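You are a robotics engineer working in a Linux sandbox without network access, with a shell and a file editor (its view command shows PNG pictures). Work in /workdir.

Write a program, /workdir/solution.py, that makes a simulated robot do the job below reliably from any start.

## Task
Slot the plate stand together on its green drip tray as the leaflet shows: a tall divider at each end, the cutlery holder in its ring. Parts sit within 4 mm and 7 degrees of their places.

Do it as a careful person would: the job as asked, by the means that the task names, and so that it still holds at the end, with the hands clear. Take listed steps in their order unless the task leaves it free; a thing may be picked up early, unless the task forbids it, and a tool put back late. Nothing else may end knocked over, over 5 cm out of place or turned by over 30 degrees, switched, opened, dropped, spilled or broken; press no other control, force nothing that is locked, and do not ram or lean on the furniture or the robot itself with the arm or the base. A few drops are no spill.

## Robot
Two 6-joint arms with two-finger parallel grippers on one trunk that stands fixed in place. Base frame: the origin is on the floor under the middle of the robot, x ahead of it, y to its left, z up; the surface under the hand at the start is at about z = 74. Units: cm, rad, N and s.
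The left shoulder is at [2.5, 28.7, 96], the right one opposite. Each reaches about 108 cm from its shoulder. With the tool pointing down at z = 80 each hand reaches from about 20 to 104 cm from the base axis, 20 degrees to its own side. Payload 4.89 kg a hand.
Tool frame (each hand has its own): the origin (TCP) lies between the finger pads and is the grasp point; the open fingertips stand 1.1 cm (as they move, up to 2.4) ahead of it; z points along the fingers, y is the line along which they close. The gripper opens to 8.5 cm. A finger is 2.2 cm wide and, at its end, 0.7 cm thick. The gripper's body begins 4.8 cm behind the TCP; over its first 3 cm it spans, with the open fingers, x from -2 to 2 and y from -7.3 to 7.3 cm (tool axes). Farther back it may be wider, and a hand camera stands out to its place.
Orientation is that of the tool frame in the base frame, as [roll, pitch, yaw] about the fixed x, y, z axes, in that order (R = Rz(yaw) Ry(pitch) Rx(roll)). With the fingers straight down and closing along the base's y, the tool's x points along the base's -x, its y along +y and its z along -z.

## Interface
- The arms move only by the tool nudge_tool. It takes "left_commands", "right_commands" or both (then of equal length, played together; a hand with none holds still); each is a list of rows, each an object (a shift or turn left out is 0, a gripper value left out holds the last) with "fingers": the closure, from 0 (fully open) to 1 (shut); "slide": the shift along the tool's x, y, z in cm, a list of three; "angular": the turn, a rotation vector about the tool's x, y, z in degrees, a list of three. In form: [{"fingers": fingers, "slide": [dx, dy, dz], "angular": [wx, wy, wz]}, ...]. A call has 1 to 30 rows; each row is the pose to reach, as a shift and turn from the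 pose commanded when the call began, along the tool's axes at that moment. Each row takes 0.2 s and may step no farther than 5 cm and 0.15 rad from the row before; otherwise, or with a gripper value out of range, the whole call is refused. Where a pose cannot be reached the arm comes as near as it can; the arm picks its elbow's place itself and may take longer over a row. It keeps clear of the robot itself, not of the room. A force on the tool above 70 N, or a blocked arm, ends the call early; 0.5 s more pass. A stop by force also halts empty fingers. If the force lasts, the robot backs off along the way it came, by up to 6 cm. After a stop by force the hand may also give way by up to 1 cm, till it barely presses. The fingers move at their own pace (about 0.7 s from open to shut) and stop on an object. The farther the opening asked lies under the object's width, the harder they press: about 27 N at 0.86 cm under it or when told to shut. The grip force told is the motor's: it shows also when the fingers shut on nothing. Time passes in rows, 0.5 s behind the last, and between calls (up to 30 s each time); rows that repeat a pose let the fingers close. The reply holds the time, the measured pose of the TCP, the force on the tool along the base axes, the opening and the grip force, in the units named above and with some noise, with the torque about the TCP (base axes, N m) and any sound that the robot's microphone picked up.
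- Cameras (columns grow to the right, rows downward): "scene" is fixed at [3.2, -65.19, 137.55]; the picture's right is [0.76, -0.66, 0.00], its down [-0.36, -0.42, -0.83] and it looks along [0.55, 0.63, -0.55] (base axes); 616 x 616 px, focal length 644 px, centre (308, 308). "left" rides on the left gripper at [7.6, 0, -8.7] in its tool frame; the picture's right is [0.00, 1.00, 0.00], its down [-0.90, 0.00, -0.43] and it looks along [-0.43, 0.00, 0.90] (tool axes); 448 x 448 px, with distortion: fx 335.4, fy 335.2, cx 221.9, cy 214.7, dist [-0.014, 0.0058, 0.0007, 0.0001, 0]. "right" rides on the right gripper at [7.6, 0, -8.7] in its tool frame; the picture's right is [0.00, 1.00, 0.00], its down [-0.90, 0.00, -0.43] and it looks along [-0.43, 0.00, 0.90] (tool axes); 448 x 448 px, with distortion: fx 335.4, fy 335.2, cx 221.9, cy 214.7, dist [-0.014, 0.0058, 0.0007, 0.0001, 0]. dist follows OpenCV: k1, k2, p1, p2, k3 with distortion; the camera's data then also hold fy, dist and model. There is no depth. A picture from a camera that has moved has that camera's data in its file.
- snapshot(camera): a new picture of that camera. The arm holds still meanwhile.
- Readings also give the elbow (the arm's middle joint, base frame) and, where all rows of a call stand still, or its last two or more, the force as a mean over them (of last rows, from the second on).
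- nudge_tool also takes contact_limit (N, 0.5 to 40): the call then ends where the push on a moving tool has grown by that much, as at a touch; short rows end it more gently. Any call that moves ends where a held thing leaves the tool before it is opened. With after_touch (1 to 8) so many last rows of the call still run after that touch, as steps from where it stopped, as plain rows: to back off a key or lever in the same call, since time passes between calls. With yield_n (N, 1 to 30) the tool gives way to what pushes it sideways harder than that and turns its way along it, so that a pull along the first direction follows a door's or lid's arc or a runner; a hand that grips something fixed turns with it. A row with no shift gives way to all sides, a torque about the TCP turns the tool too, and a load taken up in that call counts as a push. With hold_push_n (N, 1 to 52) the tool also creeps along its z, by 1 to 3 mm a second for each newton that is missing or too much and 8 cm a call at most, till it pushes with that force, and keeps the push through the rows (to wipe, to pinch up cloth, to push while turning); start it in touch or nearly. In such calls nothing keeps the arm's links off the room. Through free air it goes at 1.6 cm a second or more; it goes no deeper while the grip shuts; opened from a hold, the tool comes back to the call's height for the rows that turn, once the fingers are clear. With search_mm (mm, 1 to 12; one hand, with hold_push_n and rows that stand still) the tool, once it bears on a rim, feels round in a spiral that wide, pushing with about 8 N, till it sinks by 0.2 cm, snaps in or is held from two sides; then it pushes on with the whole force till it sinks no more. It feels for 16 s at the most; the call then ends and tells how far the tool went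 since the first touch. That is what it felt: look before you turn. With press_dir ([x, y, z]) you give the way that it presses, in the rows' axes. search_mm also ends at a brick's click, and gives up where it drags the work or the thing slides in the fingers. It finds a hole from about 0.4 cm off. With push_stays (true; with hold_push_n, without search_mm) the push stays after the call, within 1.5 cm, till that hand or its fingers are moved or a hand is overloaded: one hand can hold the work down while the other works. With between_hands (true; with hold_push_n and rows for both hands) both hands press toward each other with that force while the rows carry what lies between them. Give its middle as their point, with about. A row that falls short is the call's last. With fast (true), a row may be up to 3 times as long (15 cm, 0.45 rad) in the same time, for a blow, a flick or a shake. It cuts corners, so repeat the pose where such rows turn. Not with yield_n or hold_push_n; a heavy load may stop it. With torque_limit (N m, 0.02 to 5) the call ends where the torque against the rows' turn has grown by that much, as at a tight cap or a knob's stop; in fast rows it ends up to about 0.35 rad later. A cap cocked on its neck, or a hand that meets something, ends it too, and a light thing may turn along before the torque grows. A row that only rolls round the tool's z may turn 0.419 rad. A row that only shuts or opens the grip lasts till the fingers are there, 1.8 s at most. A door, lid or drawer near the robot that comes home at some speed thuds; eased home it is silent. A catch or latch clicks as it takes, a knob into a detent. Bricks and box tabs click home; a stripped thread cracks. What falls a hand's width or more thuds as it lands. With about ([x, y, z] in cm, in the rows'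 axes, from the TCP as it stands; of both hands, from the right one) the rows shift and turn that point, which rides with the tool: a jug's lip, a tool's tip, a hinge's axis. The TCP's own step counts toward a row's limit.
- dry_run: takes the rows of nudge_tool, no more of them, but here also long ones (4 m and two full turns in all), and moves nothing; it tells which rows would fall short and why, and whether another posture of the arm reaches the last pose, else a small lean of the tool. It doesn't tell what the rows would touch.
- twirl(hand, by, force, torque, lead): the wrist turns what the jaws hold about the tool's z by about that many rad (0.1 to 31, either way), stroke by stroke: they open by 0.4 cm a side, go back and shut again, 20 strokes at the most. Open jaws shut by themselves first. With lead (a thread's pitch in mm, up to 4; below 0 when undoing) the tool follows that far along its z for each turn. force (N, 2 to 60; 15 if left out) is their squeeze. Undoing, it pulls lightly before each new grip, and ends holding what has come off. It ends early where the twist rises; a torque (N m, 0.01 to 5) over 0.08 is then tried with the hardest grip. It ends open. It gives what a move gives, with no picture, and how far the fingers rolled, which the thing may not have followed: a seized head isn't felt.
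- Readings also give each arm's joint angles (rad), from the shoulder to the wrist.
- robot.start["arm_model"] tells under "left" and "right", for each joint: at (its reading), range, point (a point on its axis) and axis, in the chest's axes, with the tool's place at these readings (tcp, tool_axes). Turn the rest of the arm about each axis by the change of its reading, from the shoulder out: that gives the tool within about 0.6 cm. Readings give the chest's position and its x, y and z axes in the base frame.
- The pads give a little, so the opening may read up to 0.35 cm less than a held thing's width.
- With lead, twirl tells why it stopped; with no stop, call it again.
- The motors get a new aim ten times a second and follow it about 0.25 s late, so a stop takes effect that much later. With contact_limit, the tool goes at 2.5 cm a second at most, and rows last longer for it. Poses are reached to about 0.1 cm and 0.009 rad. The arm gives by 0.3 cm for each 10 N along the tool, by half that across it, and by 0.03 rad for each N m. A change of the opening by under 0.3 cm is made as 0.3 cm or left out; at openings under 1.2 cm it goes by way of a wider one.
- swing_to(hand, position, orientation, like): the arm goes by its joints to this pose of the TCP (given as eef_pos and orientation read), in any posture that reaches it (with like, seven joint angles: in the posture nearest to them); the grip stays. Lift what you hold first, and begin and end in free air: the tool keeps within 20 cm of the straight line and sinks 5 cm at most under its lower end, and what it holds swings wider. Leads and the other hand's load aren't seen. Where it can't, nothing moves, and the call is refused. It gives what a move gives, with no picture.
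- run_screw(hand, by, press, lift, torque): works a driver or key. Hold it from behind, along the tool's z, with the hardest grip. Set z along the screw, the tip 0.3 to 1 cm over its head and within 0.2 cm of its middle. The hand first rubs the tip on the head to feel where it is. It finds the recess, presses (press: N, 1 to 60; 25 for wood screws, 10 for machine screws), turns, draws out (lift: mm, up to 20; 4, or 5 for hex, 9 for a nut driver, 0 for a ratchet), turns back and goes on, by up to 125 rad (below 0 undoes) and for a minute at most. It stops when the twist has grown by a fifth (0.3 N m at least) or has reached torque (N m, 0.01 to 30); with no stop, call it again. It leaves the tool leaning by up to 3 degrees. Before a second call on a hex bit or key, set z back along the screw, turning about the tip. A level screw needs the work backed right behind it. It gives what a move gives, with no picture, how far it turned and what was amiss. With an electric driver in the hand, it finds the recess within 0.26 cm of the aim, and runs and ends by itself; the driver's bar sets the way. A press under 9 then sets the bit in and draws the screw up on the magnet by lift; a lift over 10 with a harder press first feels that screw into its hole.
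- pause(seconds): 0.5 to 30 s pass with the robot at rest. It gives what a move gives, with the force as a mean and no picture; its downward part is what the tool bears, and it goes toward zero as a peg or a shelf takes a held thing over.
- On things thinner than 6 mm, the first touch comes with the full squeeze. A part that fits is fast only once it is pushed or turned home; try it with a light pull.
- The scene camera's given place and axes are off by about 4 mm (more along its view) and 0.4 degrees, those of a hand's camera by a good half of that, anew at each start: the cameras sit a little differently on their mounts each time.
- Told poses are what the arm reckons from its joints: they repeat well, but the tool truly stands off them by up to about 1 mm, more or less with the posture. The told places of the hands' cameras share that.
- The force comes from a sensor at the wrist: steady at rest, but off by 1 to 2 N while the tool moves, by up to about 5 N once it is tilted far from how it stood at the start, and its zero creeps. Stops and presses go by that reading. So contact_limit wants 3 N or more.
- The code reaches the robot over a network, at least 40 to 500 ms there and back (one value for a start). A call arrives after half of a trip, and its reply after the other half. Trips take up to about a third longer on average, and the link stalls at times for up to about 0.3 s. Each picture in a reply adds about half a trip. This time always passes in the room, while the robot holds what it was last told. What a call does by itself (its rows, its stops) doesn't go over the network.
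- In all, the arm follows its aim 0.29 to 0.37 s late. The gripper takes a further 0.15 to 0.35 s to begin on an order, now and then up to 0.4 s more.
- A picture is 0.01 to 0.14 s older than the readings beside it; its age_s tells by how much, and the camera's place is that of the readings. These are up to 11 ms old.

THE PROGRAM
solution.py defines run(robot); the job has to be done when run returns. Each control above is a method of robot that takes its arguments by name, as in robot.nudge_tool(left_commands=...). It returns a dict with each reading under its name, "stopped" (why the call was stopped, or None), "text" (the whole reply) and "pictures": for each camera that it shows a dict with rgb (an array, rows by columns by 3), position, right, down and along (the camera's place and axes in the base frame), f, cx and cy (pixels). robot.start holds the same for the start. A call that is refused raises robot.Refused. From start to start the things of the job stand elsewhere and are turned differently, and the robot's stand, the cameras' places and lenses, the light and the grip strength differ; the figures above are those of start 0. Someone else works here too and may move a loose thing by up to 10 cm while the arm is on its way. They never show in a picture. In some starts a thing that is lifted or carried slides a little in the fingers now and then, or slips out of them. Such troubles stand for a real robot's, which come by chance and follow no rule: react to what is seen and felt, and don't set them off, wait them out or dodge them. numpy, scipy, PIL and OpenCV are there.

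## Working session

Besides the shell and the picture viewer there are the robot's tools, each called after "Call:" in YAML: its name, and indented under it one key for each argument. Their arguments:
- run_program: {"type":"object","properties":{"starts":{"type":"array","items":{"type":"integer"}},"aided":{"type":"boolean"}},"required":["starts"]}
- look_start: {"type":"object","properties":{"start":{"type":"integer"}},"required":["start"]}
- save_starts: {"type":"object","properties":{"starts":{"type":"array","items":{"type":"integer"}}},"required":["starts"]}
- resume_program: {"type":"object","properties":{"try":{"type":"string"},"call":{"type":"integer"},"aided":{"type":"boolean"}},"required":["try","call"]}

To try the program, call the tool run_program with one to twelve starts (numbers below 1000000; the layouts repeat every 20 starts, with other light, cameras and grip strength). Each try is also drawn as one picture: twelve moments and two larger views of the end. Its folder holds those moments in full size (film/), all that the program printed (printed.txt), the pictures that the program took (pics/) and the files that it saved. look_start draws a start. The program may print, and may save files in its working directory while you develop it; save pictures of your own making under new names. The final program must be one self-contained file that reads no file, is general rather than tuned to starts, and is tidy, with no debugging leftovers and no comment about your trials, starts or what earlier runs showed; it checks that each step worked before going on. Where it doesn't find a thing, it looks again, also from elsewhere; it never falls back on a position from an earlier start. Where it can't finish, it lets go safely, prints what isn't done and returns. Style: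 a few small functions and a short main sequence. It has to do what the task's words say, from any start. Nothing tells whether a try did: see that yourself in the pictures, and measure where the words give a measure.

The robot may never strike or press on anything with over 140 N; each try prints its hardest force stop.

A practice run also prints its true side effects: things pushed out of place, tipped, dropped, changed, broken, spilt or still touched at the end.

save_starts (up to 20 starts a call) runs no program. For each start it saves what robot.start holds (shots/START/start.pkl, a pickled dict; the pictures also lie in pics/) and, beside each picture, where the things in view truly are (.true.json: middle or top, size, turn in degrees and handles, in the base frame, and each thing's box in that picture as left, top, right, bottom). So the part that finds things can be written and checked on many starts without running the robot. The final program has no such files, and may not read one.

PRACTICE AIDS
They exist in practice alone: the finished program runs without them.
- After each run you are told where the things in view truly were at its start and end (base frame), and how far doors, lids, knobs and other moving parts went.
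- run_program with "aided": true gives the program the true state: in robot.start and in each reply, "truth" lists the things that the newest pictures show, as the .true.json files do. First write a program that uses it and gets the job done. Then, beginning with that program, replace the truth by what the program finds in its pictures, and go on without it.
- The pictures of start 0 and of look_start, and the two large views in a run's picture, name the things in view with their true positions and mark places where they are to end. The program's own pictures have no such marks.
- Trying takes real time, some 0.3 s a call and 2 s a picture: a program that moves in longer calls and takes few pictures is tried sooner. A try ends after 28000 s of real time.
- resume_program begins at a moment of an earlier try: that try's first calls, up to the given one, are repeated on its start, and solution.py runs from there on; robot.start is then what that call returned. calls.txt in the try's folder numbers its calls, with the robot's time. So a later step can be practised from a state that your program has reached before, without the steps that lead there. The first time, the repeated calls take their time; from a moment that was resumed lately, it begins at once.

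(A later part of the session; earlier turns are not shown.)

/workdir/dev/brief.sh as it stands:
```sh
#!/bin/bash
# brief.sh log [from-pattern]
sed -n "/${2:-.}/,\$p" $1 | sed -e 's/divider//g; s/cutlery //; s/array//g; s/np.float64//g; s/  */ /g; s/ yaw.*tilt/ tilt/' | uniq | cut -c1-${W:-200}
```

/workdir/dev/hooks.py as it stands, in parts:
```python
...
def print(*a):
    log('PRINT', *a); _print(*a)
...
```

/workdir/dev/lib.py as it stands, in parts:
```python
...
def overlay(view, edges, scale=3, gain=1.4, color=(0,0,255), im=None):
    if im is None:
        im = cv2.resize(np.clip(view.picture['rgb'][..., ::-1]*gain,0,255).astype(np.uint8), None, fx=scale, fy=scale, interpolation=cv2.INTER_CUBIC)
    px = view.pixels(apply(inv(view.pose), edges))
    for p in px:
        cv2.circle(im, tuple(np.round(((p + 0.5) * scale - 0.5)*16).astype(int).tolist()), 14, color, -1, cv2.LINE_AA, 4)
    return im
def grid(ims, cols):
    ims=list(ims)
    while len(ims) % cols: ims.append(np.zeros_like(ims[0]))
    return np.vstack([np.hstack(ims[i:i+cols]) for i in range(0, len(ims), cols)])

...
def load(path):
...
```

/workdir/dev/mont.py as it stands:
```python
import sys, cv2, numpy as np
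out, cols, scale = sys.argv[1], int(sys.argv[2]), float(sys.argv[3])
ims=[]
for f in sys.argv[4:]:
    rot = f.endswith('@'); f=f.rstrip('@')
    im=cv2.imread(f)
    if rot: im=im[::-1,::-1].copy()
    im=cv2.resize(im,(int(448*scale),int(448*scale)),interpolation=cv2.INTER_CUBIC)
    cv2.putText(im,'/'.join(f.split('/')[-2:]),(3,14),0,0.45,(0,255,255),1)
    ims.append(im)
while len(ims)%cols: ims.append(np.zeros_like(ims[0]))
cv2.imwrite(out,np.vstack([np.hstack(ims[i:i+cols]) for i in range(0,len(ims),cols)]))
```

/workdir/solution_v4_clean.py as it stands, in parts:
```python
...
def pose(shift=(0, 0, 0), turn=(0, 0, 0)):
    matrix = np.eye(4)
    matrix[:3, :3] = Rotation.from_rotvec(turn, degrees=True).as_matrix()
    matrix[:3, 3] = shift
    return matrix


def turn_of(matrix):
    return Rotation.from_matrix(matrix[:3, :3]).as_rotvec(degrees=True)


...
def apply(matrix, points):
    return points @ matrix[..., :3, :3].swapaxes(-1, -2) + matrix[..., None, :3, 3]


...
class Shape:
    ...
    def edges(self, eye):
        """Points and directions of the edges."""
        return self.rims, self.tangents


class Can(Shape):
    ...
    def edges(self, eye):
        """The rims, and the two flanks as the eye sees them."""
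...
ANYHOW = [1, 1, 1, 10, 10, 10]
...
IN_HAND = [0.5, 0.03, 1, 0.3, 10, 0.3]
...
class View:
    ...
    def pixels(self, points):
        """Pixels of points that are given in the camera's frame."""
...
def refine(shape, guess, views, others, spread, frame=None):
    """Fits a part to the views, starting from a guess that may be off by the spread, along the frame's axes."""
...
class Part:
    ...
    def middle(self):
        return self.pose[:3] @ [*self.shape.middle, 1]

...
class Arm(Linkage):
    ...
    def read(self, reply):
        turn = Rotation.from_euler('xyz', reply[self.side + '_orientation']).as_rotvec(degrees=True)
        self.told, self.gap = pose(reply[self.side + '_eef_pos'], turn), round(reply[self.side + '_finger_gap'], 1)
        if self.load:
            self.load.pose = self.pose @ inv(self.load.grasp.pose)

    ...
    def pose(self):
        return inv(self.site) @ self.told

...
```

Call:
run_program:
  starts: [52,53,54,55,56,57,58,59,60,61,62,63]
  aided: false

```text
start 52: the program ran to its end; ended at 903 s after 387 calls; force stops 0; side effects: none; picture: runs/022_start52/film.png
truly, at the start (base frame, cm): slotted rail middle [50.3, -12.0, 77.4], turned -90.0 degrees; slotted rail middle [45.8, -12.0, 77.4], turned -90.0 degrees; low divider middle [61.8, 24.0, 78.9], turned -90.0 degrees; low divider middle [61.8, 21.0, 78.9], turned -90.0 degrees; low divider middle [61.8, 18.0, 78.9], turned -90.0 degrees; low divider middle [61.8, 15.0, 78.9], turned -90.0 degrees; low divider middle [61.8, 12.0, 78.9], turned -90.0 degrees; low divider middle [61.8, 9.0, 78.9], turned -90.0 degrees; tall divider middle [65.8, -34.5, 80.9], turned -90.0 degrees; tall divider middle [65.8, -39.0, 80.9], turned -90.0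 degrees; cutlery holder middle [53.3, -39.3, 79.9], turned 87.0 degrees; drip tray middle [63.8, -12.0, 76.1], turned -90.0 degrees; plate stand board middle [59.8, -12.0, 75.9], turned -90.0 degrees
truly, at the end (base frame, cm): slotted rail middle [68.3, -8.5, 77.8], turned -90.0 degrees; slotted rail middle [59.3, -8.5, 77.8], turned -90.0 degrees; low divider middle [63.8, -1.0, 80.1], turned -90.0 degrees; low divider middle [63.8, -4.0, 80.1], turned -90.0 degrees; low divider middle [63.8, -7.0, 80.1], turned -90.0 degrees; low divider middle [63.8, -10.0, 80.1], turned -90.0 degrees; low divider middle [63.9, -13.0, 80.1], turned -90.0 degrees; low divider middle [63.8, -16.0, 80.1], turned -90.0 degrees; tall divider middle [63.8, 2.0, 82.1], turned -90.0 degrees; tall divider middle [63.9, -19.0, 82.1], turned -90.0 degrees; cutlery holder middle [63.8, -25.3, 80.3], turned 161.0 degrees
the low divider slipped out of the right hand; trying again
The plate stand is complete.

start 53: the program ran to its end; ended at 657 s after 350 calls; force stops 0; side effects: none; picture: runs/022_start53/film.png
truly, at the start (base frame, cm): slotted rail middle [60.3, 3.0, 77.4], turned -90.0 degrees; slotted rail middle [55.8, 3.0, 77.4], turned -90.0 degrees; low divider middle [71.8, 39.0, 78.9], turned -90.0 degrees; low divider middle [71.8, 36.0, 78.9], turned -90.0 degrees; low divider middle [71.8, 33.0, 78.9], turned -90.0 degrees; low divider middle [71.8, 30.0, 78.9], turned -90.0 degrees; low divider middle [71.8, 27.0, 78.9], turned -90.0 degrees; low divider middle [71.8, 24.0, 78.9], turned -90.0 degrees; tall divider middle [75.8, -19.5, 80.9], turned -90.0 degrees; tall divider middle [75.8, -24.0, 80.9], turned -90.0 degrees; cutlery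 holder middle [57.5, -24.3, 79.9], turned 91.0 degrees; plate stand board middle [69.8, 3.0, 75.9], turned -90.0 degrees; drip tray middle [73.8, 3.0, 76.1], turned -90.0 degrees
truly, at the end (base frame, cm): slotted rail middle [78.3, 6.5, 77.8], turned -90.0 degrees; slotted rail middle [69.3, 6.5, 77.8], turned -90.0 degrees; low divider middle [73.8, 14.0, 80.1], turned -90.0 degrees; low divider middle [73.8, 11.0, 80.1], turned -90.0 degrees; low divider middle [73.8, 8.0, 80.1], turned -90.0 degrees; low divider middle [73.7, 5.0, 80.1], turned -90.0 degrees; low divider middle [73.7, 2.0, 80.1], turned -91.0 degrees; low divider middle [73.7, -1.0, 80.1], turned -90.0 degrees; tall divider middle [73.8, 17.0, 82.1], turned -90.0 degrees; tall divider middle [73.7, -4.0, 82.1], turned -90.0 degrees; cutlery holder middle [73.6, -10.4, 80.3], turned 145.0 degrees
The plate stand is complete.

start 54: the program ran to its end; ended at 685 s after 347 calls; force stops 0; side effects: none; picture: runs/022_start54/film.png
truly, at the start (base frame, cm): slotted rail middle [50.3, -7.0, 77.4], turned -90.0 degrees; slotted rail middle [45.8, -7.0, 77.4], turned -90.0 degrees; low divider middle [61.8, 29.0, 78.9], turned -90.0 degrees; low divider middle [61.8, 26.0, 78.9], turned -90.0 degrees; low divider middle [61.8, 23.0, 78.9], turned -90.0 degrees; low divider middle [61.8, 20.0, 78.9], turned -90.0 degrees; low divider middle [61.8, 17.0, 78.9], turned -90.0 degrees; low divider middle [61.8, 14.0, 78.9], turned -90.0 degrees; tall divider middle [65.8, -29.5, 80.9], turned -90.0 degrees; tall divider middle [65.8, -34.0, 80.9], turned -90.0 degrees; cutlery holder middle [48.0, -31.6, 79.9], turned -19.0 degrees; drip tray middle [63.8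, -7.0, 76.1], turned -90.0 degrees; plate stand board middle [59.8, -7.0, 75.9], turned -90.0 degrees
truly, at the end (base frame, cm): slotted rail middle [68.3, -3.4, 77.8], turned -90.0 degrees; slotted rail middle [59.3, -3.4, 77.8], turned -90.0 degrees; low divider middle [63.8, 4.1, 80.1], turned -90.0 degrees; low divider middle [63.8, 1.0, 80.1], turned -90.0 degrees; low divider middle [63.8, -2.0, 80.1], turned -90.0 degrees; low divider middle [63.8, -4.9, 80.1], turned -90.0 degrees; low divider middle [63.8, -8.0, 80.1], turned -90.0 degrees; low divider middle [63.8, -11.0, 80.1], turned -90.0 degrees; tall divider middle [63.8, 7.1, 82.1], turned -90.0 degrees; tall divider middle [63.7, -13.9, 82.1], turned -90.0 degrees; cutlery holder middle [63.7, -20.3, 80.3], turned 50.0 degrees
The plate stand is complete.

start 55: the program ran to its end; ended at 689 s after 351 calls; force stops 0; side effects: none; picture: runs/022_start55/film.png
truly, at the start (base frame, cm): slotted rail middle [55.3, -2.0, 77.4], turned -90.0 degrees; slotted rail middle [50.8, -2.0, 77.4], turned -90.0 degrees; low divider middle [66.8, 34.0, 78.9], turned -90.0 degrees; low divider middle [66.8, 31.0, 78.9], turned -90.0 degrees; low divider middle [66.8, 28.0, 78.9], turned -90.0 degrees; low divider middle [66.8, 25.0, 78.9], turned -90.0 degrees; low divider middle [66.8, 22.0, 78.9], turned -90.0 degrees; low divider middle [66.8, 19.0, 78.9], turned -90.0 degrees; tall divider middle [70.8, -24.5, 80.9], turned -90.0 degrees; tall divider middle [70.8, -29.0, 80.9], turned -90.0 degrees; cutlery holder middle [51.5, -31.1, 79.9], turned -52.0 degrees; plate stand board middle [64.8, -2.0, 75.9], turned -90.0 degrees; drip tray middle [68.8, -2.0,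 76.1], turned -90.0 degrees
truly, at the end (base frame, cm): slotted rail middle [73.3, 1.5, 77.8], turned -90.0 degrees; slotted rail middle [64.3, 1.5, 77.8], turned -90.0 degrees; low divider middle [68.7, 9.0, 80.1], turned -90.0 degrees; low divider middle [68.8, 6.0, 80.1], turned -90.0 degrees; low divider middle [68.8, 3.0, 80.1], turned -90.0 degrees; low divider middle [68.8, 0.0, 80.1], turned -90.0 degrees; low divider middle [68.8, -3.0, 80.1], turned -90.0 degrees; low divider middle [68.8, -5.9, 80.1], turned -90.0 degrees; tall divider middle [68.7, 12.1, 82.1], turned -90.0 degrees; tall divider middle [68.8, -9.0, 82.1], turned -90.0 degrees; cutlery holder middle [68.7, -15.3, 80.3], turned 15.0 degrees
The plate stand is complete.

start 56: the program ran to its end; ended at 827 s after 353 calls; force stops 0; side effects: none; picture: runs/022_start56/film.png
truly, at the start (base frame, cm): slotted rail middle [60.3, -12.0, 77.4], turned -90.0 degrees; slotted rail middle [55.8, -12.0, 77.4], turned -90.0 degrees; low divider middle [71.8, 24.0, 78.9], turned -90.0 degrees; low divider middle [71.8, 21.0, 78.9], turned -90.0 degrees; low divider middle [71.8, 18.0, 78.9], turned -90.0 degrees; low divider middle [71.8, 15.0, 78.9], turned -90.0 degrees; low divider middle [71.8, 12.0, 78.9], turned -90.0 degrees; low divider middle [71.8, 9.0, 78.9], turned -90.0 degrees; tall divider middle [75.8, -34.5, 80.9], turned -90.0 degrees; tall divider middle [75.8, -39.0, 80.9], turned -90.0 degrees; cutlery holder middle [54.4, -39.5, 79.9], turned -5.0 degrees; plate stand board middle [69.8, -12.0, 75.9], turned -90.0 degrees; drip tray middle [73.8, -12.0, 76.1], turned -90.0 degrees
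truly, at the end (base frame, cm): slotted rail middle [78.3, -8.4, 77.8], turned -90.0 degrees; slotted rail middle [69.3, -8.4, 77.8], turned -90.0 degrees; low divider middle [73.8, -0.9, 80.1], turned -90.0 degrees; low divider middle [73.8, -3.9, 80.1], turned -90.0 degrees; low divider middle [73.8, -6.9, 80.1], turned -90.0 degrees; low divider middle [73.8, -9.9, 80.1], turned -90.0 degrees; low divider middle [73.8, -12.9, 80.1], turned -90.0 degrees; low divider middle [73.9, -15.9, 80.1], turned -90.0 degrees; tall divider middle [73.8, 2.1, 82.1], turned -90.0 degrees; tall divider middle [73.9, -18.9, 82.1], turned -90.0 degrees; cutlery holder middle [73.7, -25.4, 80.3], turned 65.0 degrees
The plate stand is complete.

start 57: the program ran to its end; ended at 803 s after 386 calls; force stops 0; side effects: none; picture: runs/022_start57/film.png
truly, at the start (base frame, cm): slotted rail middle [55.3, -17.0, 77.4], turned -90.0 degrees; slotted rail middle [50.8, -17.0, 77.4], turned -90.0 degrees; low divider middle [66.8, 19.0, 78.9], turned -90.0 degrees; low divider middle [66.8, 16.0, 78.9], turned -90.0 degrees; low divider middle [66.8, 13.0, 78.9], turned -90.0 degrees; low divider middle [66.8, 10.0, 78.9], turned -90.0 degrees; low divider middle [66.8, 7.0, 78.9], turned -90.0 degrees; low divider middle [66.8, 4.0, 78.9], turned -90.0 degrees; tall divider middle [70.8, -39.5, 80.9], turned -90.0 degrees; tall divider middle [70.8, -44.0, 80.9], turned -90.0 degrees; cutlery holder middle [57.7, -39.9, 79.9], turned -127.0 degrees; drip tray middle [68.8, -17.0, 76.1], turned -90.0 degrees; plate stand board middle [64.8, -17.0, 75.9], turned -90.0 degrees
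truly, at the end (base frame, cm): slotted rail middle [73.4, -13.3, 77.8], turned -90.0 degrees; slotted rail middle [64.4, -13.3, 77.8], turned -90.0 degrees; low divider middle [68.9, -5.8, 80.1], turned -90.0 degrees; low divider middle [68.9, -8.8, 80.1], turned -90.0 degrees; low divider middle [68.9, -11.8, 80.1], turned -90.0 degrees; low divider middle [68.9, -14.8, 80.1], turned -90.0 degrees; low divider middle [68.9, -17.8, 80.1], turned -90.0 degrees; low divider middle [68.9, -20.8, 80.1], turned -90.0 degrees; tall divider middle [68.9, -2.8, 82.1], turned -90.0 degrees; tall divider middle [68.9, -23.8, 82.1], turned -90.0 degrees; cutlery holder middle [68.8, -30.1, 80.3], turned -179.0 degrees
The plate stand is complete.

start 58: the program ran to its end; ended at 756 s after 350 calls; force stops 0; side effects: none; picture: runs/022_start58/film.png
truly, at the start (base frame, cm): slotted rail middle [65.3, -12.0, 77.4], turned -90.0 degrees; slotted rail middle [60.8, -12.0, 77.4], turned -90.0 degrees; low divider middle [76.8, 24.0, 78.9], turned -90.0 degrees; low divider middle [76.8, 21.0, 78.9], turned -90.0 degrees; low divider middle [76.8, 18.0, 78.9], turned -90.0 degrees; low divider middle [76.8, 15.0, 78.9], turned -90.0 degrees; low divider middle [76.8, 12.0, 78.9], turned -90.0 degrees; low divider middle [76.8, 9.0, 78.9], turned -90.0 degrees; tall divider middle [80.8, -34.5, 80.9], turned -90.0 degrees; tall divider middle [80.8, -39.0, 80.9], turned -90.0 degrees; cutlery holder middle [65.4, -40.2, 79.9], turned 78.0 degrees; plate stand leaflet middle [104.5, 14.6, 87.3], turned -87.0 degrees; plate stand board middle [74.8, -12.0, 75.9], turned -90.0 degrees; drip tray middle [78.8, -12.0, 76.1], turned -90.0 degrees
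truly, at the end (base frame, cm): slotted rail middle [83.3, -8.3, 77.8], turned -90.0 degrees; slotted rail middle [74.3, -8.3, 77.8], turned -90.0 degrees; low divider middle [78.8, -0.8, 80.1], turned -90.0 degrees; low divider middle [78.8, -3.8, 80.1], turned -90.0 degrees; low divider middle [78.8, -6.8, 80.1], turned -90.0 degrees; low divider middle [78.8, -9.8, 80.1], turned -90.0 degrees; low divider middle [78.8, -12.9, 80.1], turned -90.0 degrees; low divider middle [78.8, -15.8, 80.1], turned -90.0 degrees; tall divider middle [78.8, 2.2, 82.1], turned -90.0 degrees; tall divider middle [78.8, -18.8, 82.1], turned -90.0 degrees; cutlery holder middle [78.9, -25.3, 80.3], turned 150.0 degrees
The plate stand is complete.

start 59: the program ran to its end; ended at 715 s after 336 calls; force stops 0; side effects: none; picture: runs/022_start59/film.png
truly, at the start (base frame, cm): slotted rail middle [60.3, -2.0, 77.4], turned -90.0 degrees; slotted rail middle [55.8, -2.0, 77.4], turned -90.0 degrees; low divider middle [71.8, 34.0, 78.9], turned -90.0 degrees; low divider middle [71.8, 31.0, 78.9], turned -90.0 degrees; low divider middle [71.8, 28.0, 78.9], turned -90.0 degrees; low divider middle [71.8, 25.0, 78.9], turned -90.0 degrees; low divider middle [71.8, 22.0, 78.9], turned -90.0 degrees; low divider middle [71.8, 19.0, 78.9], turned -90.0 degrees; tall divider middle [75.8, -24.5, 80.9], turned -90.0 degrees; tall divider middle [75.8, -29.0, 80.9], turned -90.0 degrees; cutlery holder middle [54.1, -24.3, 79.9], turned 97.0 degrees; drip tray middle [73.8, -2.0, 76.1], turned -90.0 degrees; plate stand board middle [69.8, -2.0, 75.9], turned -90.0 degrees; plate stand leaflet middle [103.0, 25.2, 87.3], turned -102.0 degrees
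truly, at the end (base frame, cm): slotted rail middle [78.3, 1.7, 77.8], turned -90.0 degrees; slotted rail middle [69.3, 1.6, 77.8], turned -90.0 degrees; low divider middle [73.8, 9.2, 80.1], turned -90.0 degrees; low divider middle [73.8, 6.2, 80.1], turned -89.0 degrees; low divider middle [73.8, 3.2, 80.1], turned -89.0 degrees; low divider middle [73.8, 0.2, 80.1], turned -89.0 degrees; low divider middle [73.8, -2.9, 80.1], turned -89.0 degrees; low divider middle [73.9, -5.9, 80.1], turned -89.0 degrees; tall divider middle [73.7, 12.2, 82.1], turned -89.0 degrees; tall divider middle [73.9, -8.9, 82.1], turned -89.0 degrees; cutlery holder middle [73.8, -15.3, 80.3], turned 155.0 degrees
The plate stand is complete.

start 60: the program ran to its end; ended at 792 s after 392 calls; force stops 0; side effects: none; picture: runs/022_start60/film.png
truly, at the start (base frame, cm): slotted rail middle [50.3, -7.0, 77.4], turned -90.0 degrees; slotted rail middle [45.8, -7.0, 77.4], turned -90.0 degrees; low divider middle [61.8, 29.0, 78.9], turned -90.0 degrees; low divider middle [61.8, 26.0, 78.9], turned -90.0 degrees; low divider middle [61.8, 23.0, 78.9], turned -90.0 degrees; low divider middle [61.8, 20.0, 78.9], turned -90.0 degrees; low divider middle [61.8, 17.0, 78.9], turned -90.0 degrees; low divider middle [61.8, 14.0, 78.9], turned -90.0 degrees; tall divider middle [65.8, -29.5, 80.9], turned -90.0 degrees; tall divider middle [65.8, -34.0, 80.9], turned -90.0 degrees; cutlery holder middle [44.5, -34.9, 79.9], turned -4.0 degrees; plate stand board middle [59.8, -7.0, 75.9], turned -90.0 degrees; drip tray middle [63.8, -7.0, 76.1], turned -90.0 degrees
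truly, at the end (base frame, cm): slotted rail middle [68.3, -3.2, 77.8], turned -90.0 degrees; slotted rail middle [59.3, -3.2, 77.8], turned -90.0 degrees; low divider middle [63.8, 4.3, 80.1], turned -90.0 degrees; low divider middle [63.8, 1.2, 80.1], turned -90.0 degrees; low divider middle [63.8, -1.8, 80.1], turned -90.0 degrees; low divider middle [63.8, -4.8, 80.1], turned -90.0 degrees; low divider middle [63.8, -7.7, 80.1], turned -90.0 degrees; low divider middle [63.8, -10.7, 80.1], turned -90.0 degrees; tall divider middle [63.8, 7.3, 82.1], turned -90.0 degrees; tall divider middle [63.8, -13.7, 82.1], turned -90.0 degrees; cutlery holder middle [63.8, -20.2, 80.3], turned 72.0 degrees
the tall divider slipped out of the right hand; trying again
The plate stand is complete.

start 61: the program ran to its end; ended at 732 s after 353 calls; force stops 0; side effects: none; picture: runs/022_start61/film.png
truly, at the start (base frame, cm): slotted rail middle [60.3, 3.0, 77.4], turned -90.0 degrees; slotted rail middle [55.8, 3.0, 77.4], turned -90.0 degrees; low divider middle [71.8, 39.0, 78.9], turned -90.0 degrees; low divider middle [71.8, 36.0, 78.9], turned -90.0 degrees; low divider middle [71.8, 33.0, 78.9], turned -90.0 degrees; low divider middle [71.8, 30.0, 78.9], turned -90.0 degrees; low divider middle [71.8, 27.0, 78.9], turned -90.0 degrees; low divider middle [71.8, 24.0, 78.9], turned -90.0 degrees; tall divider middle [75.8, -19.5, 80.9], turned -90.0 degrees; tall divider middle [75.8, -24.0, 80.9], turned -90.0 degrees; cutlery holder middle [63.1, -19.7, 79.9], turned 84.0 degrees; plate stand board middle [69.8, 3.0, 75.9], turned -90.0 degrees; drip tray middle [73.8, 3.0, 76.1], turned -90.0 degrees
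truly, at the end (base frame, cm): slotted rail middle [78.3, 6.6, 77.8], turned -90.0 degrees; slotted rail middle [69.3, 6.6, 77.8], turned -90.0 degrees; low divider middle [73.8, 14.1, 80.1], turned -90.0 degrees; low divider middle [73.7, 11.1, 80.1], turned -90.0 degrees; low divider middle [73.8, 8.1, 80.1], turned -90.0 degrees; low divider middle [73.8, 5.2, 80.1], turned -90.0 degrees; low divider middle [73.8, 2.1, 80.1], turned -90.0 degrees; low divider middle [73.8, -0.9, 80.1], turned -90.0 degrees; tall divider middle [73.8, 17.1, 82.1], turned -90.0 degrees; tall divider middle [73.8, -3.9, 82.1], turned -90.0 degrees; cutlery holder middle [73.8, -10.3, 80.3], turned 132.0 degrees
The plate stand is complete.

start 62: the program ran to its end; ended at 734 s after 359 calls; force stops 0; side effects: none; picture: runs/022_start62/film.png
truly, at the start (base frame, cm): slotted rail middle [65.3, -17.0, 77.4], turned -90.0 degrees; slotted rail middle [60.8, -17.0, 77.4], turned -90.0 degrees; low divider middle [76.8, 19.0, 78.9], turned -90.0 degrees; low divider middle [76.8, 16.0, 78.9], turned -90.0 degrees; low divider middle [76.8, 13.0, 78.9], turned -90.0 degrees; low divider middle [76.8, 10.0, 78.9], turned -90.0 degrees; low divider middle [76.8, 7.0, 78.9], turned -90.0 degrees; low divider middle [76.8, 4.0, 78.9], turned -90.0 degrees; tall divider middle [80.8, -39.5, 80.9], turned -90.0 degrees; tall divider middle [80.8, -44.0, 80.9], turned -90.0 degrees; cutlery holder middle [62.6, -40.5, 79.9], turned -41.0 degrees; plate stand board middle [74.8, -17.0, 75.9], turned -90.0 degrees; drip tray middle [78.8, -17.0, 76.1], turned -90.0 degrees
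truly, at the end (base frame, cm): slotted rail middle [83.3, -13.3, 77.8], turned -90.0 degrees; slotted rail middle [74.3, -13.3, 77.8], turned -90.0 degrees; low divider middle [78.8, -5.8, 80.1], turned -90.0 degrees; low divider middle [78.8, -8.8, 80.1], turned -90.0 degrees; low divider middle [78.8, -11.8, 80.1], turned -90.0 degrees; low divider middle [78.8, -14.8, 80.1], turned -90.0 degrees; low divider middle [78.9, -17.8, 80.1], turned -90.0 degrees; low divider middle [78.8, -20.8, 80.1], turned -90.0 degrees; tall divider middle [78.7, -2.8, 82.1], turned -89.0 degrees; tall divider middle [78.9, -23.8, 82.1], turned -90.0 degrees; cutlery holder middle [78.8, -30.1, 80.3], turned -81.0 degrees
The plate stand is complete.

start 63: the program ran to its end; ended at 719 s after 364 calls; force stops 0; side effects: none; picture: runs/022_start63/film.png
truly, at the start (base frame, cm): slotted rail middle [55.3, -7.0, 77.4], turned -90.0 degrees; slotted rail middle [50.8, -7.0, 77.4], turned -90.0 degrees; low divider middle [66.8, 29.0, 78.9], turned -90.0 degrees; low divider middle [66.8, 26.0, 78.9], turned -90.0 degrees; low divider middle [66.8, 23.0, 78.9], turned -90.0 degrees; low divider middle [66.8, 20.0, 78.9], turned -90.0 degrees; low divider middle [66.8, 17.0, 78.9], turned -90.0 degrees; low divider middle [66.8, 14.0, 78.9], turned -90.0 degrees; tall divider middle [70.8, -29.5, 80.9], turned -90.0 degrees; tall divider middle [70.8, -34.0, 80.9], turned -90.0 degrees; cutlery holder middle [50.2, -36.7, 79.9], turned 149.0 degrees; drip tray middle [68.8, -7.0, 76.1], turned -90.0 degrees; plate stand board middle [64.8, -7.0, 75.9], turned -90.0 degrees
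truly, at the end (base frame, cm): slotted rail middle [73.4, -3.4, 77.8], turned -90.0 degrees; slotted rail middle [64.3, -3.5, 77.8], turned -90.0 degrees; low divider middle [68.9, 4.0, 80.1], turned -90.0 degrees; low divider middle [68.8, 1.0, 80.1], turned -90.0 degrees; low divider middle [68.9, -2.0, 80.1], turned -90.0 degrees; low divider middle [68.9, -5.0, 80.1], turned -90.0 degrees; low divider middle [68.8, -8.0, 80.1], turned -90.0 degrees; low divider middle [68.8, -10.9, 80.1], turned -90.0 degrees; tall divider middle [68.8, 7.0, 82.1], turned -90.0 degrees; tall divider middle [68.8, -14.0, 82.1], turned -90.0 degrees; cutlery holder middle [68.8, -20.4, 80.3], turned -122.0 degrees
the low divider slipped out of the left hand; trying again
The plate stand is complete.
```

```bash
cd /workdir; for s in 52 53 54 55 56 57 58 59 60 61 62 63; do echo "--- $s"; grep -E "FEEL|SLIP|PRINT|REJECTED|PRESS|short|detect|calibrate|align" runs/022_start$s/log.txt | sed -e 's/divider//g; s/cutlery //; s/  */ /g; s/the right tool went since the first touch/went/; s/the left tool went since the first touch/went/' | grep -v complete | cut -c1-150; done
```

```text
--- 52
[21 40s] calibrate right 6 True [ 63.91 -11.96 75.08] [ 0.01 0.02 -90.03] [ 0.33 -0.09 0.4 ] [-0.16 -0.12 0.1 ]
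[21 40s] detect holder 6 views [ 27.31 -10.48 0. ] [ 0. 0. 44.] 3.6s
[36 77s] calibrate left 6 True [ 63.77 -11.84 75.21] [ 0.02 0.02 -89.97] [-0.13 0.22 -0.13] [-0.19 0.2 -0.1 ]
[72 165s] align right 1 False [ 63.88 -11.96 75.08] [ 0.01 0.02 -90.02]
[186 444s] SLIP at [-3.5 -0.3 15.16] [69. 69. 69.] since lift 7.6
[186 444s] PRINT the low slipped out of the right hand; trying again
[198 468s] detect low 6 views [-3.77 0.57 5.24] [ 142. -110. -0.] 4.7s
--- 53
[19 28s] calibrate right 6 True [73.73 3.14 75.11] [ 0.02 0.01 -90.05] [ 0.35 -0.12 0.67] [ 0.01 -0.33 -0.01]
[19 28s] detect holder 6 views [ 27.28 -16.28 -0.05] [ 0. 0. -7.] 3.5s
[36 62s] calibrate left 6 True [73.71 3.08 75.19] [ 0.03 0.02 -89.88] [-0.02 0.07 -0.35] [-0.18 -0.08 -0.08]
[78 140s] align left 1 False [73.65 3.04 75.19] [ 0.03 0.02 -89.89]
--- 54
[18 31s] calibrate right 6 True [63.64 -7.07 75.03] [ 0.01 0.03 -89.98] [ 0.2 -0.03 -0.26] [0.13 0.5 0.02]
[18 31s] detect holder 6 views [ 24.62 -15.77 0.03] [ 0. -0. -11.] 3.4s
[36 66s] calibrate left 6 True [63.89 -6.92 75.15] [ 0.02 0.03 -89.89] [-0.12 -0.02 -0.17] [-0.07 0.13 -0.25]
[48 93s] align right 1 False [63.64 -7.07 75.03] [ 0.01 0.03 -89.98]
[76 145s] align right 1 False [63.63 -7.09 75.03] [ 0.01 0.03 -89.95]
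--- 55
[18 29s] calibrate right 6 True [68.57 -2.05 75.01] [ 0.01 0.01 -89.86] [-0.01 0.24 0.03] [ 0.24 0.22 -0.05]
[18 29s] detect holder 6 views [ 29.11 -17.29 -0.04] [ -0. 0. -174.] 3.4s
[34 63s] calibrate left 6 True [68.79 -1.9 75.16] [ 0.04 0.03 -89.67] [-0. -0.18 -0.13] [-0.35 0.26 -0.35]
[75 146s] align right 1 False [68.58 -2.07 75.01] [ 0.01 0.01 -89.84]
--- 56
[18 37s] calibrate right 6 True [ 73.76 -12.16 75.08] [ 0. -0.01 -90.06] [ 0.02 -0.11 -0.13] [ 0.26 -0.01 0.03]
[18 37s] detect holder 6 views [ 27.53 -19.37 -0.03] [ 0. -0. 51.] 3.4s
[31 71s] calibrate left 6 True [ 73.88 -12.05 75.19] [ -0.01 -0.01 -89.94] [ 0.08 -0.16 0.4 ] [-0. 0.17 0.01]
--- 57
[19 33s] calibrate right 6 True [ 68.75 -17.14 75.05] [ 0. -0.01 -90.08] [-0.17 0.03 0.06] [-0.11 0.05 0.09]
[19 33s] detect holder 6 views [ 22.92 -11.1 -0.01] [ 0. 0. -23.] 3.6s
[32 62s] calibrate left 6 True [ 68.89 -17.01 75.11] [ -0.02 -0.02 -90.1 ] [ 0.2 0.25 -0.4 ] [-0.06 0.04 0.32]
[70 138s] align right 1 False [ 68.64 -17.09 75.05] [ 0. -0.01 -90.02]
[138 285s] align right 3 False [ 68.8 -16.91 75.05] [ 0. -0.01 -90.09]
[138 285s] best tall n=2 views=3 ev=-58 share=0.16 moved [-0.03 0.35 0.01] 4.2deg REJECTED
[151 311s] detect tall 6 views [13.51 -0.12 5.23] [-0. 0. 88.] 3.9s
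--- 58
[20 36s] calibrate right 6 True [ 78.68 -12.14 74.95] [ 0.01 0. -90.03] [0.15 0.25 0.08] [ 0.07 0.33 -0.3 ]
[20 36s] detect holder 6 views [ 28.24 -13.4 0. ] [-0. -0. 61.] 3.7s
[35 70s] calibrate left 6 True [ 78.97 -11.97 75.25] [ 0.04 0.01 -89.82] [ 0. -0.05 -0.3 ] [-0.04 0.3 -0.17]
[47 100s] align right 1 False [ 78.68 -12.14 74.95] [ 0.01 0. -90.03]
[76 160s] align right 1 False [ 78.66 -12.13 74.95] [ 0.01 0. -90. ]
--- 59
[18 30s] calibrate right 6 True [73.68 -2.01 75.08] [ 0.01 0.01 -90.06] [-0.07 0.21 -0.18] [-0.15 -0.1 -0.12]
[18 30s] detect holder 6 views [ 22.31 -19.67 -0.02] [ 0. 0. -13.] 3.5s
[33 63s] calibrate left 6 True [73.87 -2.03 75.13] [ 0.01 0.01 -89.85] [-0.04 -0.02 -0.64] [ 0.08 0.12 -0.06]
[47 93s] align right 1 False [73.68 -2.01 75.08] [ 0.01 0.01 -90.06]
[54 122s] FEEL {'went': '[-0.16, -0.01, -0.08]'}
[56 126s] short right [0.47 1.42] posture [22. 1. 0. 67.] span [75.15]
[78 168s] align right 1 False [73.51 -1.99 75.08] [ 0.01 0.01 -90.07]
[244 529s] FEEL {'went': '[0.08, 0.12, -0.01]'}
[246 533s] short left [0.41 0.67] posture [-20. 0. -0. 21.] span [69.58]
--- 60
[21 34s] calibrate right 6 True [63.79 -6.91 75.06] [ 0.01 0.04 -90.21] [ 0.33 0.06 -0.06] [-0.07 -0.3 -0.23]
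[21 34s] detect holder 6 views [ 27.94 -19.29 0.04] [ 0. -0. -76.] 3.5s
[36 67s] calibrate left 6 True [63.69 -6.88 75.16] [ 0.02 0.05 -89.86] [-0.02 0.24 -0.07] [-0.15 0.09 -0.25]
[51 98s] align right 1 False [63.79 -6.91 75.06] [ 0.01 0.04 -90.21]
[81 155s] align right 1 False [63.72 -6.92 75.06] [ 0.01 0.04 -90.23]
[105 206s] SLIP at [-5.48 0.53 7.13] [69. 69. 70.] since lift 7.0
[105 206s] PRINT the tall slipped out of the right hand; trying again
[118 228s] detect tall 6 views [6.1 1.3 5.23] [ 0. 1. 98.] 4.0s
[184 385s] align right 3 False [63.83 -6.74 75.06] [ 0.01 0.04 -90.26]
--- 61
[23 37s] calibrate right 6 True [73.85 2.89 74.93] [ -0.01 0.01 -90.23] [ 0.07 0.01 -0.06] [-0.28 0.03 0.23]
[23 37s] detect holder 6 views [ 22.7 -10.69 -0. ] [ 0. 0. 40.] 2.9s
[39 73s] calibrate left 6 True [73.78 3.07 75.21] [ -0.01 -0. -90.05] [-0.07 -0.13 -0.15] [0.1 0.29 0.03]
[150 307s] align right 3 False [73.84 2.94 74.93] [ -0.01 0.01 -90.26]
--- 62
[20 35s] calibrate right 6 True [ 78.57 -16.88 75.06] [ 0.02 0.03 -89.98] [-0.02 0.07 -0.09] [ 0.02 0.23 -0.32]
[20 35s] detect holder 6 views [ 23.53 -16.18 0.03] [ 0. 0. -93.] 3.8s
[36 69s] calibrate left 6 True [ 78.84 -17.16 75.28] [ 0. 0.01 -90.01] [-0.02 -0.07 0.05] [0.21 0.21 0.12]
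[50 99s] align right 1 False [ 78.57 -16.88 75.06] [ 0.02 0.03 -89.98]
[78 151s] align right 1 False [ 78.53 -16.84 75.06] [ 0.02 0.03 -89.91]
--- 63
[19 30s] calibrate right 6 True [68.91 -6.96 75.11] [ 0.02 0.02 -89.91] [0.09 0.33 0.1 ] [-0.03 0.05 0.09]
[19 30s] detect holder 6 views [ 29.75 -18.57 -0.03] [ 0. 0. -134.] 2.8s
[33 61s] calibrate left 6 True [68.83 -6.86 75.19] [ 0.03 0.02 -89.97] [ 0.02 -0.23 -0.05] [-0.24 0.1 -0.17]
[46 88s] align right 1 False [68.91 -6.96 75.11] [ 0.02 0.02 -89.91]
[74 142s] align right 1 False [68.89 -6.96 75.11] [ 0.02 0.02 -89.92]
[286 568s] SLIP at [-35.98 -1.89 3.12] [69. 69. 70.] since lift 1.9
[286 568s] PRINT the low slipped out of the left hand; trying again
[302 594s] detect low 6 views [-36.1 -1.94 -0.06] [69. 70. 69.] 3.5s
```

```bash
cd /workdir; W=170 dev/brief.sh runs/022_start57/log.txt "=====.*tall.*6.9" | head -32; ls runs/022_start57/pics | grep png | tr '\n' ' '; ls runs/022_start57/film; sed -n 112,140p runs/022_start57/calls.txt | tr '\n' ';'
```

```text
[110 226s] ===== tall [6.9 0. 1.2]
[111 230s] take tall right w 0.8 tip [-0. 6.9 0. ] z [-0. -0. -1.] posture [-14. -0. 0. 14.] cost 0.30
[113 233s] best tall n=1 views=1 ev=41 share=0.94 moved [ 0.11 -0.1 -0. ] 0.0deg 
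[124 253s] best tall n=12 views=2 ev=28 share=0.44 moved [ 0.1 -0.04 -3.38] 0.5deg 
[130 266s] note {'stopped': 'touch'}
[130 266s] withdraw right part at [ 6.86 -0.09 2.74] gap 1.0
[138 285s] align right 3 False [ 68.8 -16.91 75.05] [ 0. -0.01 -90.09]
[138 285s] best tall n=2 views=3 ev=-58 share=0.16 moved [-0.03 0.35 0.01] 4.2deg REJECTED
[151 311s] best tall n=13 views=6 ev=601 share=0.84 moved [ 6.61 -0.12 4.03] 90.0deg 
[151 311s] detect tall 6 views [13.51 -0.12 5.23] [-0. 0. 88.] 3.9s
[153 320s] take tall right w 7.9 tip [-0. 0.45 -0.2 ] z [ 0. -0. -1.] posture [-1. 0. -0. 89.] cost 5.95
[155 325s] best tall n=1 views=1 ev=90 share=0.87 moved [-0.07 0.01 0. ] 0.0deg 
[160 337s] plan tall left w 0.8 tip [-0. 6.9 -0. ] z [ 0.87 0.28 -0.41] posture [ -5. -41. -57. 39.] cost 3.28 0.4s
[165 345s] best tall n=12 views=2 ev=70 share=0.67 moved [-0.07 -0.11 0.01] 1.4deg 
[167 350s] plan tall left w 0.8 tip [-0. 7.4 -0. ] z [ 0.81 0.42 -0.41] posture [ -7. -52. -49. 48.] cost 3.25 0.4s
[167 350s] take tall left w 0.8 tip [-0. 7.4 -0. ] z [ 0.81 0.42 -0.41] posture [ -7. -52. -49. 48.] cost 0.62
[172 363s] withdraw right part at [-11.72 -10.91 24.53] gap 7.9
[179 380s] best tall n=12 views=2 ev=91 share=0.82 moved [ 0.01 -0.19 -0.09] 0.5deg 
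[183 391s] withdraw left part at [6.89 0.01 1.28] gap 0.8
[191 403s] best tall n=2 views=3 ev=213 share=0.87 moved [ 0.02 -0.03 0.06] 0.2deg 
[191 403s] ===== low [3.9 0. 1.2]
[192 407s] take low right w 0.8 tip [-0. 5.4 -0. ] z [-0. -0. -1.] posture [ 27. -0. 0. -27.] cost 1.55
[195 415s] best low n=1 views=1 ev=48 share=0.91 moved [ 0.04 -0.13 0. ] 0.1deg 
[204 434s] best low n=12 views=2 ev=76 share=0.74 moved [ 0.11 -0.04 0.01] 0.3deg 
[209 446s] withdraw right part at [3.8 0.02 3.4 ] gap 0.8
[217 458s] best low n=2 views=3 ev=218 share=0.90 moved [0.04 0.01 0.08] 0.6deg 
[217 458s] ===== low [0.9 0. 1.2]
[220 467s] take low right w 0.8 tip [0. 3.9 0. ] z [-0. -0. -1.] posture [ 29. -0. 0. -29.] cost 0.20
[223 474s] best low n=1 views=1 ev=42 share=0.95 moved [ 0.15 -0.3 0. ] 0.2deg 
[232 493s] best low n=12 views=2 ev=66 share=0.71 moved [0.13 0. 0.03] 0.5deg 
[238 506s] withdraw right part at [0.93 0.02 2.48] gap 0.8
[248 521s] best low n=2 views=3 ev=221 share=0.91 moved [0.08 0.06 0.07] 0.7deg 
000_left.png 000_right.png 000_scene.png 006_right.png 010_right.png 014_right.png 016_right.png 019_right.png 021_right.png 024_right.png 028_left.png 031_left.png 034_left.png 036_left.png 039_left.png 041_left.png 047_right.png 055_right.png 057_left.png 067_right.png 073_right.png 075_right.png 079_right.png 088_right.png 090_left.png 101_right.png 104_right.png 107_right.png 113_right.png 122_right.png 124_left.png 131_right.png 134_right.png 138_right.png 142_right.png 151_right.png 154_left.png 164_right.png 167_right.png 170_right.png 174_right.png 176_right.png 178_right.png 180_right.png 182_right.png 185_right.png 189_right.png 197_right.png 200_left.png 214_left.png 216_right.png 224_left.png 227_left.png 229_left.png 234_right.png 241_right.png 243_left.png 252_right.png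 255_right.png 257_right.png 264_right.png 272_right.png 274_left.png 283_right.png 288_right.png 291_right.png 297_right.png 305_right.png 307_left.png 315_right.png 319_right.png 321_right.png 327_left.png 335_left.png 337_right.png 345_left.png 348_left.png 350_left.png 355_left.png 363_left.png 366_right.png 375_left.png 378_left.png 380_left.png 383_left.png 391_left.png 394_right.png 402_left.png 405_left.png 407_left.png 410_right.png 419_right.png 421_left.png 428_right.png 432_right.png 435_right.png 00_0s.png
01_40s.png
02_68s.png
03_105s.png
04_135s.png
05_192s.png
06_246s.png
07_349s.png
08_439s.png
09_609s.png
10_716s.png
11_803s.png
112 232.9 s nudge_tool;113 232.9 s snapshot;114 234.2 s nudge_tool;115 238.2 s nudge_tool;116 239.5 s nudge_tool;117 242.1 s nudge_tool;118 243.5 s nudge_tool;119 246.3 s nudge_tool;120 247.5 s nudge_tool;121 247.6 s snapshot;122 251.8 s nudge_tool;123 253.0 s nudge_tool;124 253.1 s snapshot;125 257.9 s nudge_tool;126 259.3 s nudge_tool;127 260.4 s nudge_tool;128 261.6 s nudge_tool;129 262.8 s nudge_tool;130 266.1 s nudge_tool;131 268.1 s nudge_tool;132 270.2 s nudge_tool;133 270.3 s snapshot;134 275.4 s nudge_tool;135 275.5 s snapshot;136 280.4 s nudge_tool;137 285.1 s nudge_tool;138 285.2 s snapshot;139 289.8 s nudge_tool;140 294.0 s nudge_tool;
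```

```bash
cd /workdir; ls runs/022_start57/*.pkl; cat dev/v_fit.py; python dev/mont.py dev/out.png 3 1.1 runs/022_start57/pics/{151_right,154_left,164_right,142_right,167_right,170_right}.png
```

```text
runs/022_start57/detect_0019.pkl
runs/022_start57/detect_0151.pkl
runs/022_start57/fit_0124.pkl
runs/022_start57/fit_0138.pkl
exec(open('/workdir/dev/lib.py').read())
ims=[]
for f in sys.argv[1:]:
    shape, guesses, views, others, result = load(f)
    for v in views:
        e = v.edges([(shape, result)], others)
        px = v.pixels(apply(inv(v.pose), apply(result, shape.middle[None])))[0]
        im = overlay(v, e[0], scale=3)
        c = np.clip((px*3).astype(int), 300, 448*3-300)
        ims.append(im[c[1]-300:c[1]+300, c[0]-300:c[0]+300])
        print(f, support([v],[e]))
cv2.imwrite('/workdir/dev/out.png', grid(ims, 2))
```

View /workdir/dev/out.png

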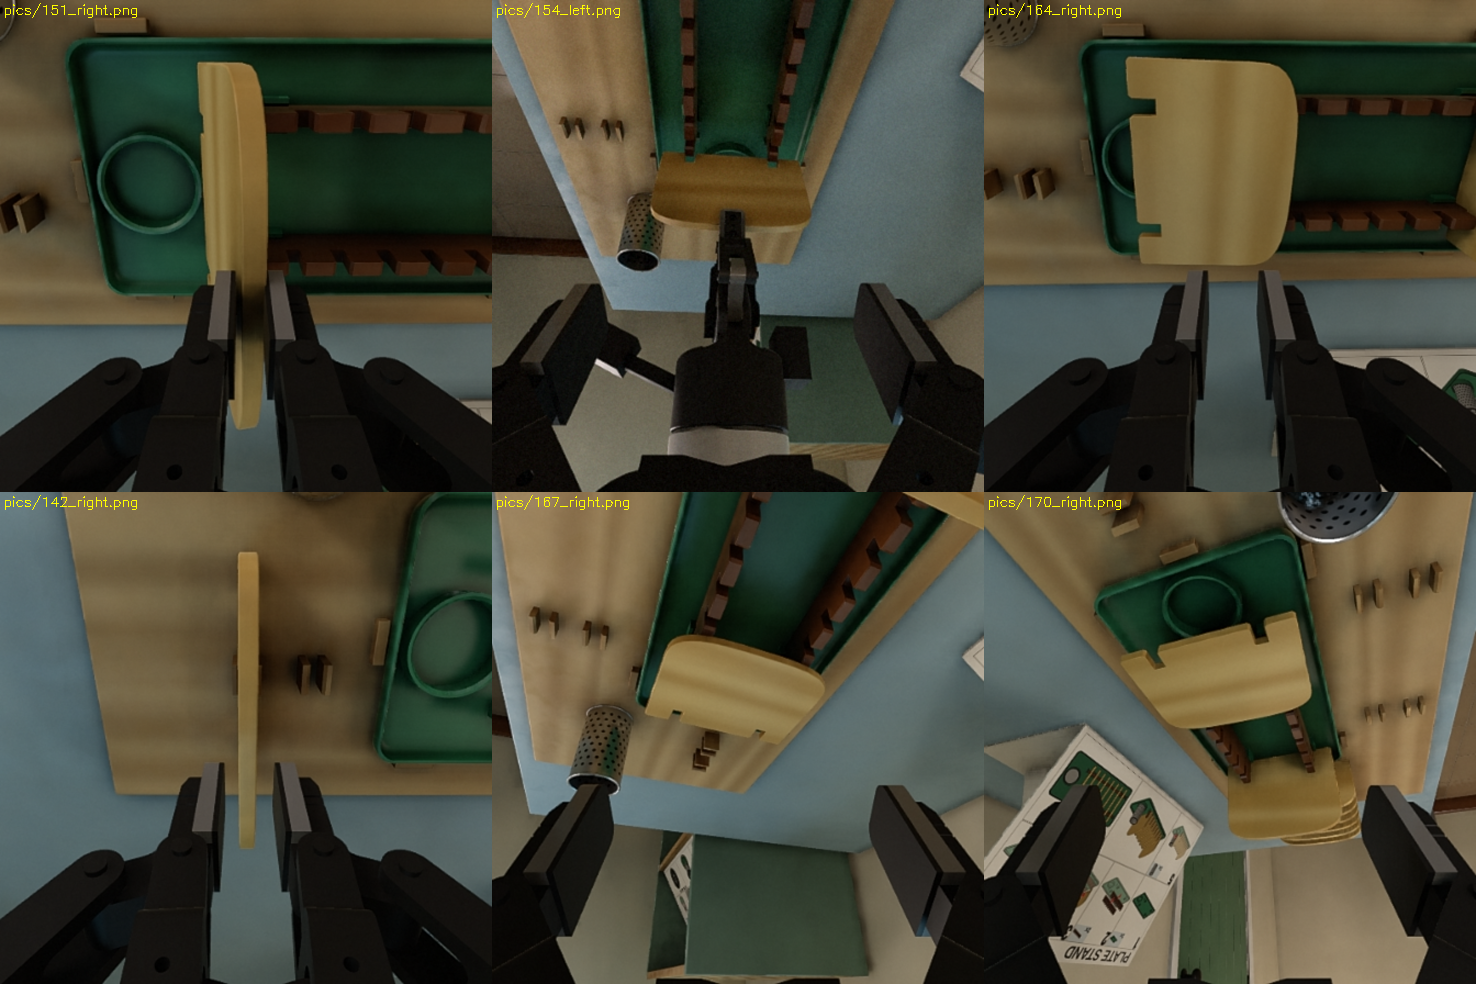

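```bash
cd /workdir; cat > /tmp/t.py <<'EOF'
exec(open('/workdir/dev/lib.py').read())
shape, guesses, views, others, result = load('/workdir/runs/022_start57/fit_0124.pkl')
tool = views[0].tools[0][0]
print('tool', tool[:3,3], turn_of(tool), views[0].tools[0][1])
res = []
for spread in (IN_HAND, [0.5, 0.03, 1, 3, 10, 0.3], [0.5, 0.1, 1, 10, 10, 1], ANYHOW):
    ss = [refine(shape, g, views, others, spread, tool) for g in guesses]
    b = max(ss, key=lambda s: s.evidence)
    d = inv(tool) @ b.pose @ inv(guesses[0]) @ tool
    print(spread, round(b.evidence), round(b.share, 2), d[:3, 3], turn_of(d), b.pose[:3, 3])
    res.append(b.pose)
ims = []
for r in (res[0], res[2]):
    for v in views:
        e = v.edges([(shape, r)], others)
        px = v.pixels(apply(inv(v.pose), apply(r, shape.middle[None])))[0]
        im = overlay(v, e[0], scale=3)
        c = np.clip((px*3).astype(int), 330, 448*3-330)
        ims.append(im[c[1]-330:c[1]+330, c[0]-330:c[0]+330])
cv2.imwrite('/workdir/dev/out.png', grid(ims, 2))
EOF
python /tmp/t.py
```

```text
tool [ 6.84 -0.02 16.51] [ 127.17 -127.29   -0.35] 1.0
[0.5, 0.03, 1, 0.3, 10, 0.3] 28 0.44 [ 0.07 -0.04  3.38] [ 0.44 -0.2  -0.08] [ 6.94 -0.03  3.84]
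[0.5, 0.03, 1, 3, 10, 0.3] 106 0.79 [ 0.02 -0.44  3.33] [11.98 -0.16  0.09] [9.2  0.01 4.09]
[0.5, 0.1, 1, 10, 10, 1] 107 0.79 [ 0.01 -0.44  3.33] [11.99 -0.15  0.08] [9.2  0.01 4.09]
[1, 1, 1, 10, 10, 10] 107 0.79 [ 0.02 -0.44  3.33] [11.99 -0.16  0.08] [9.2  0.01 4.09]
```

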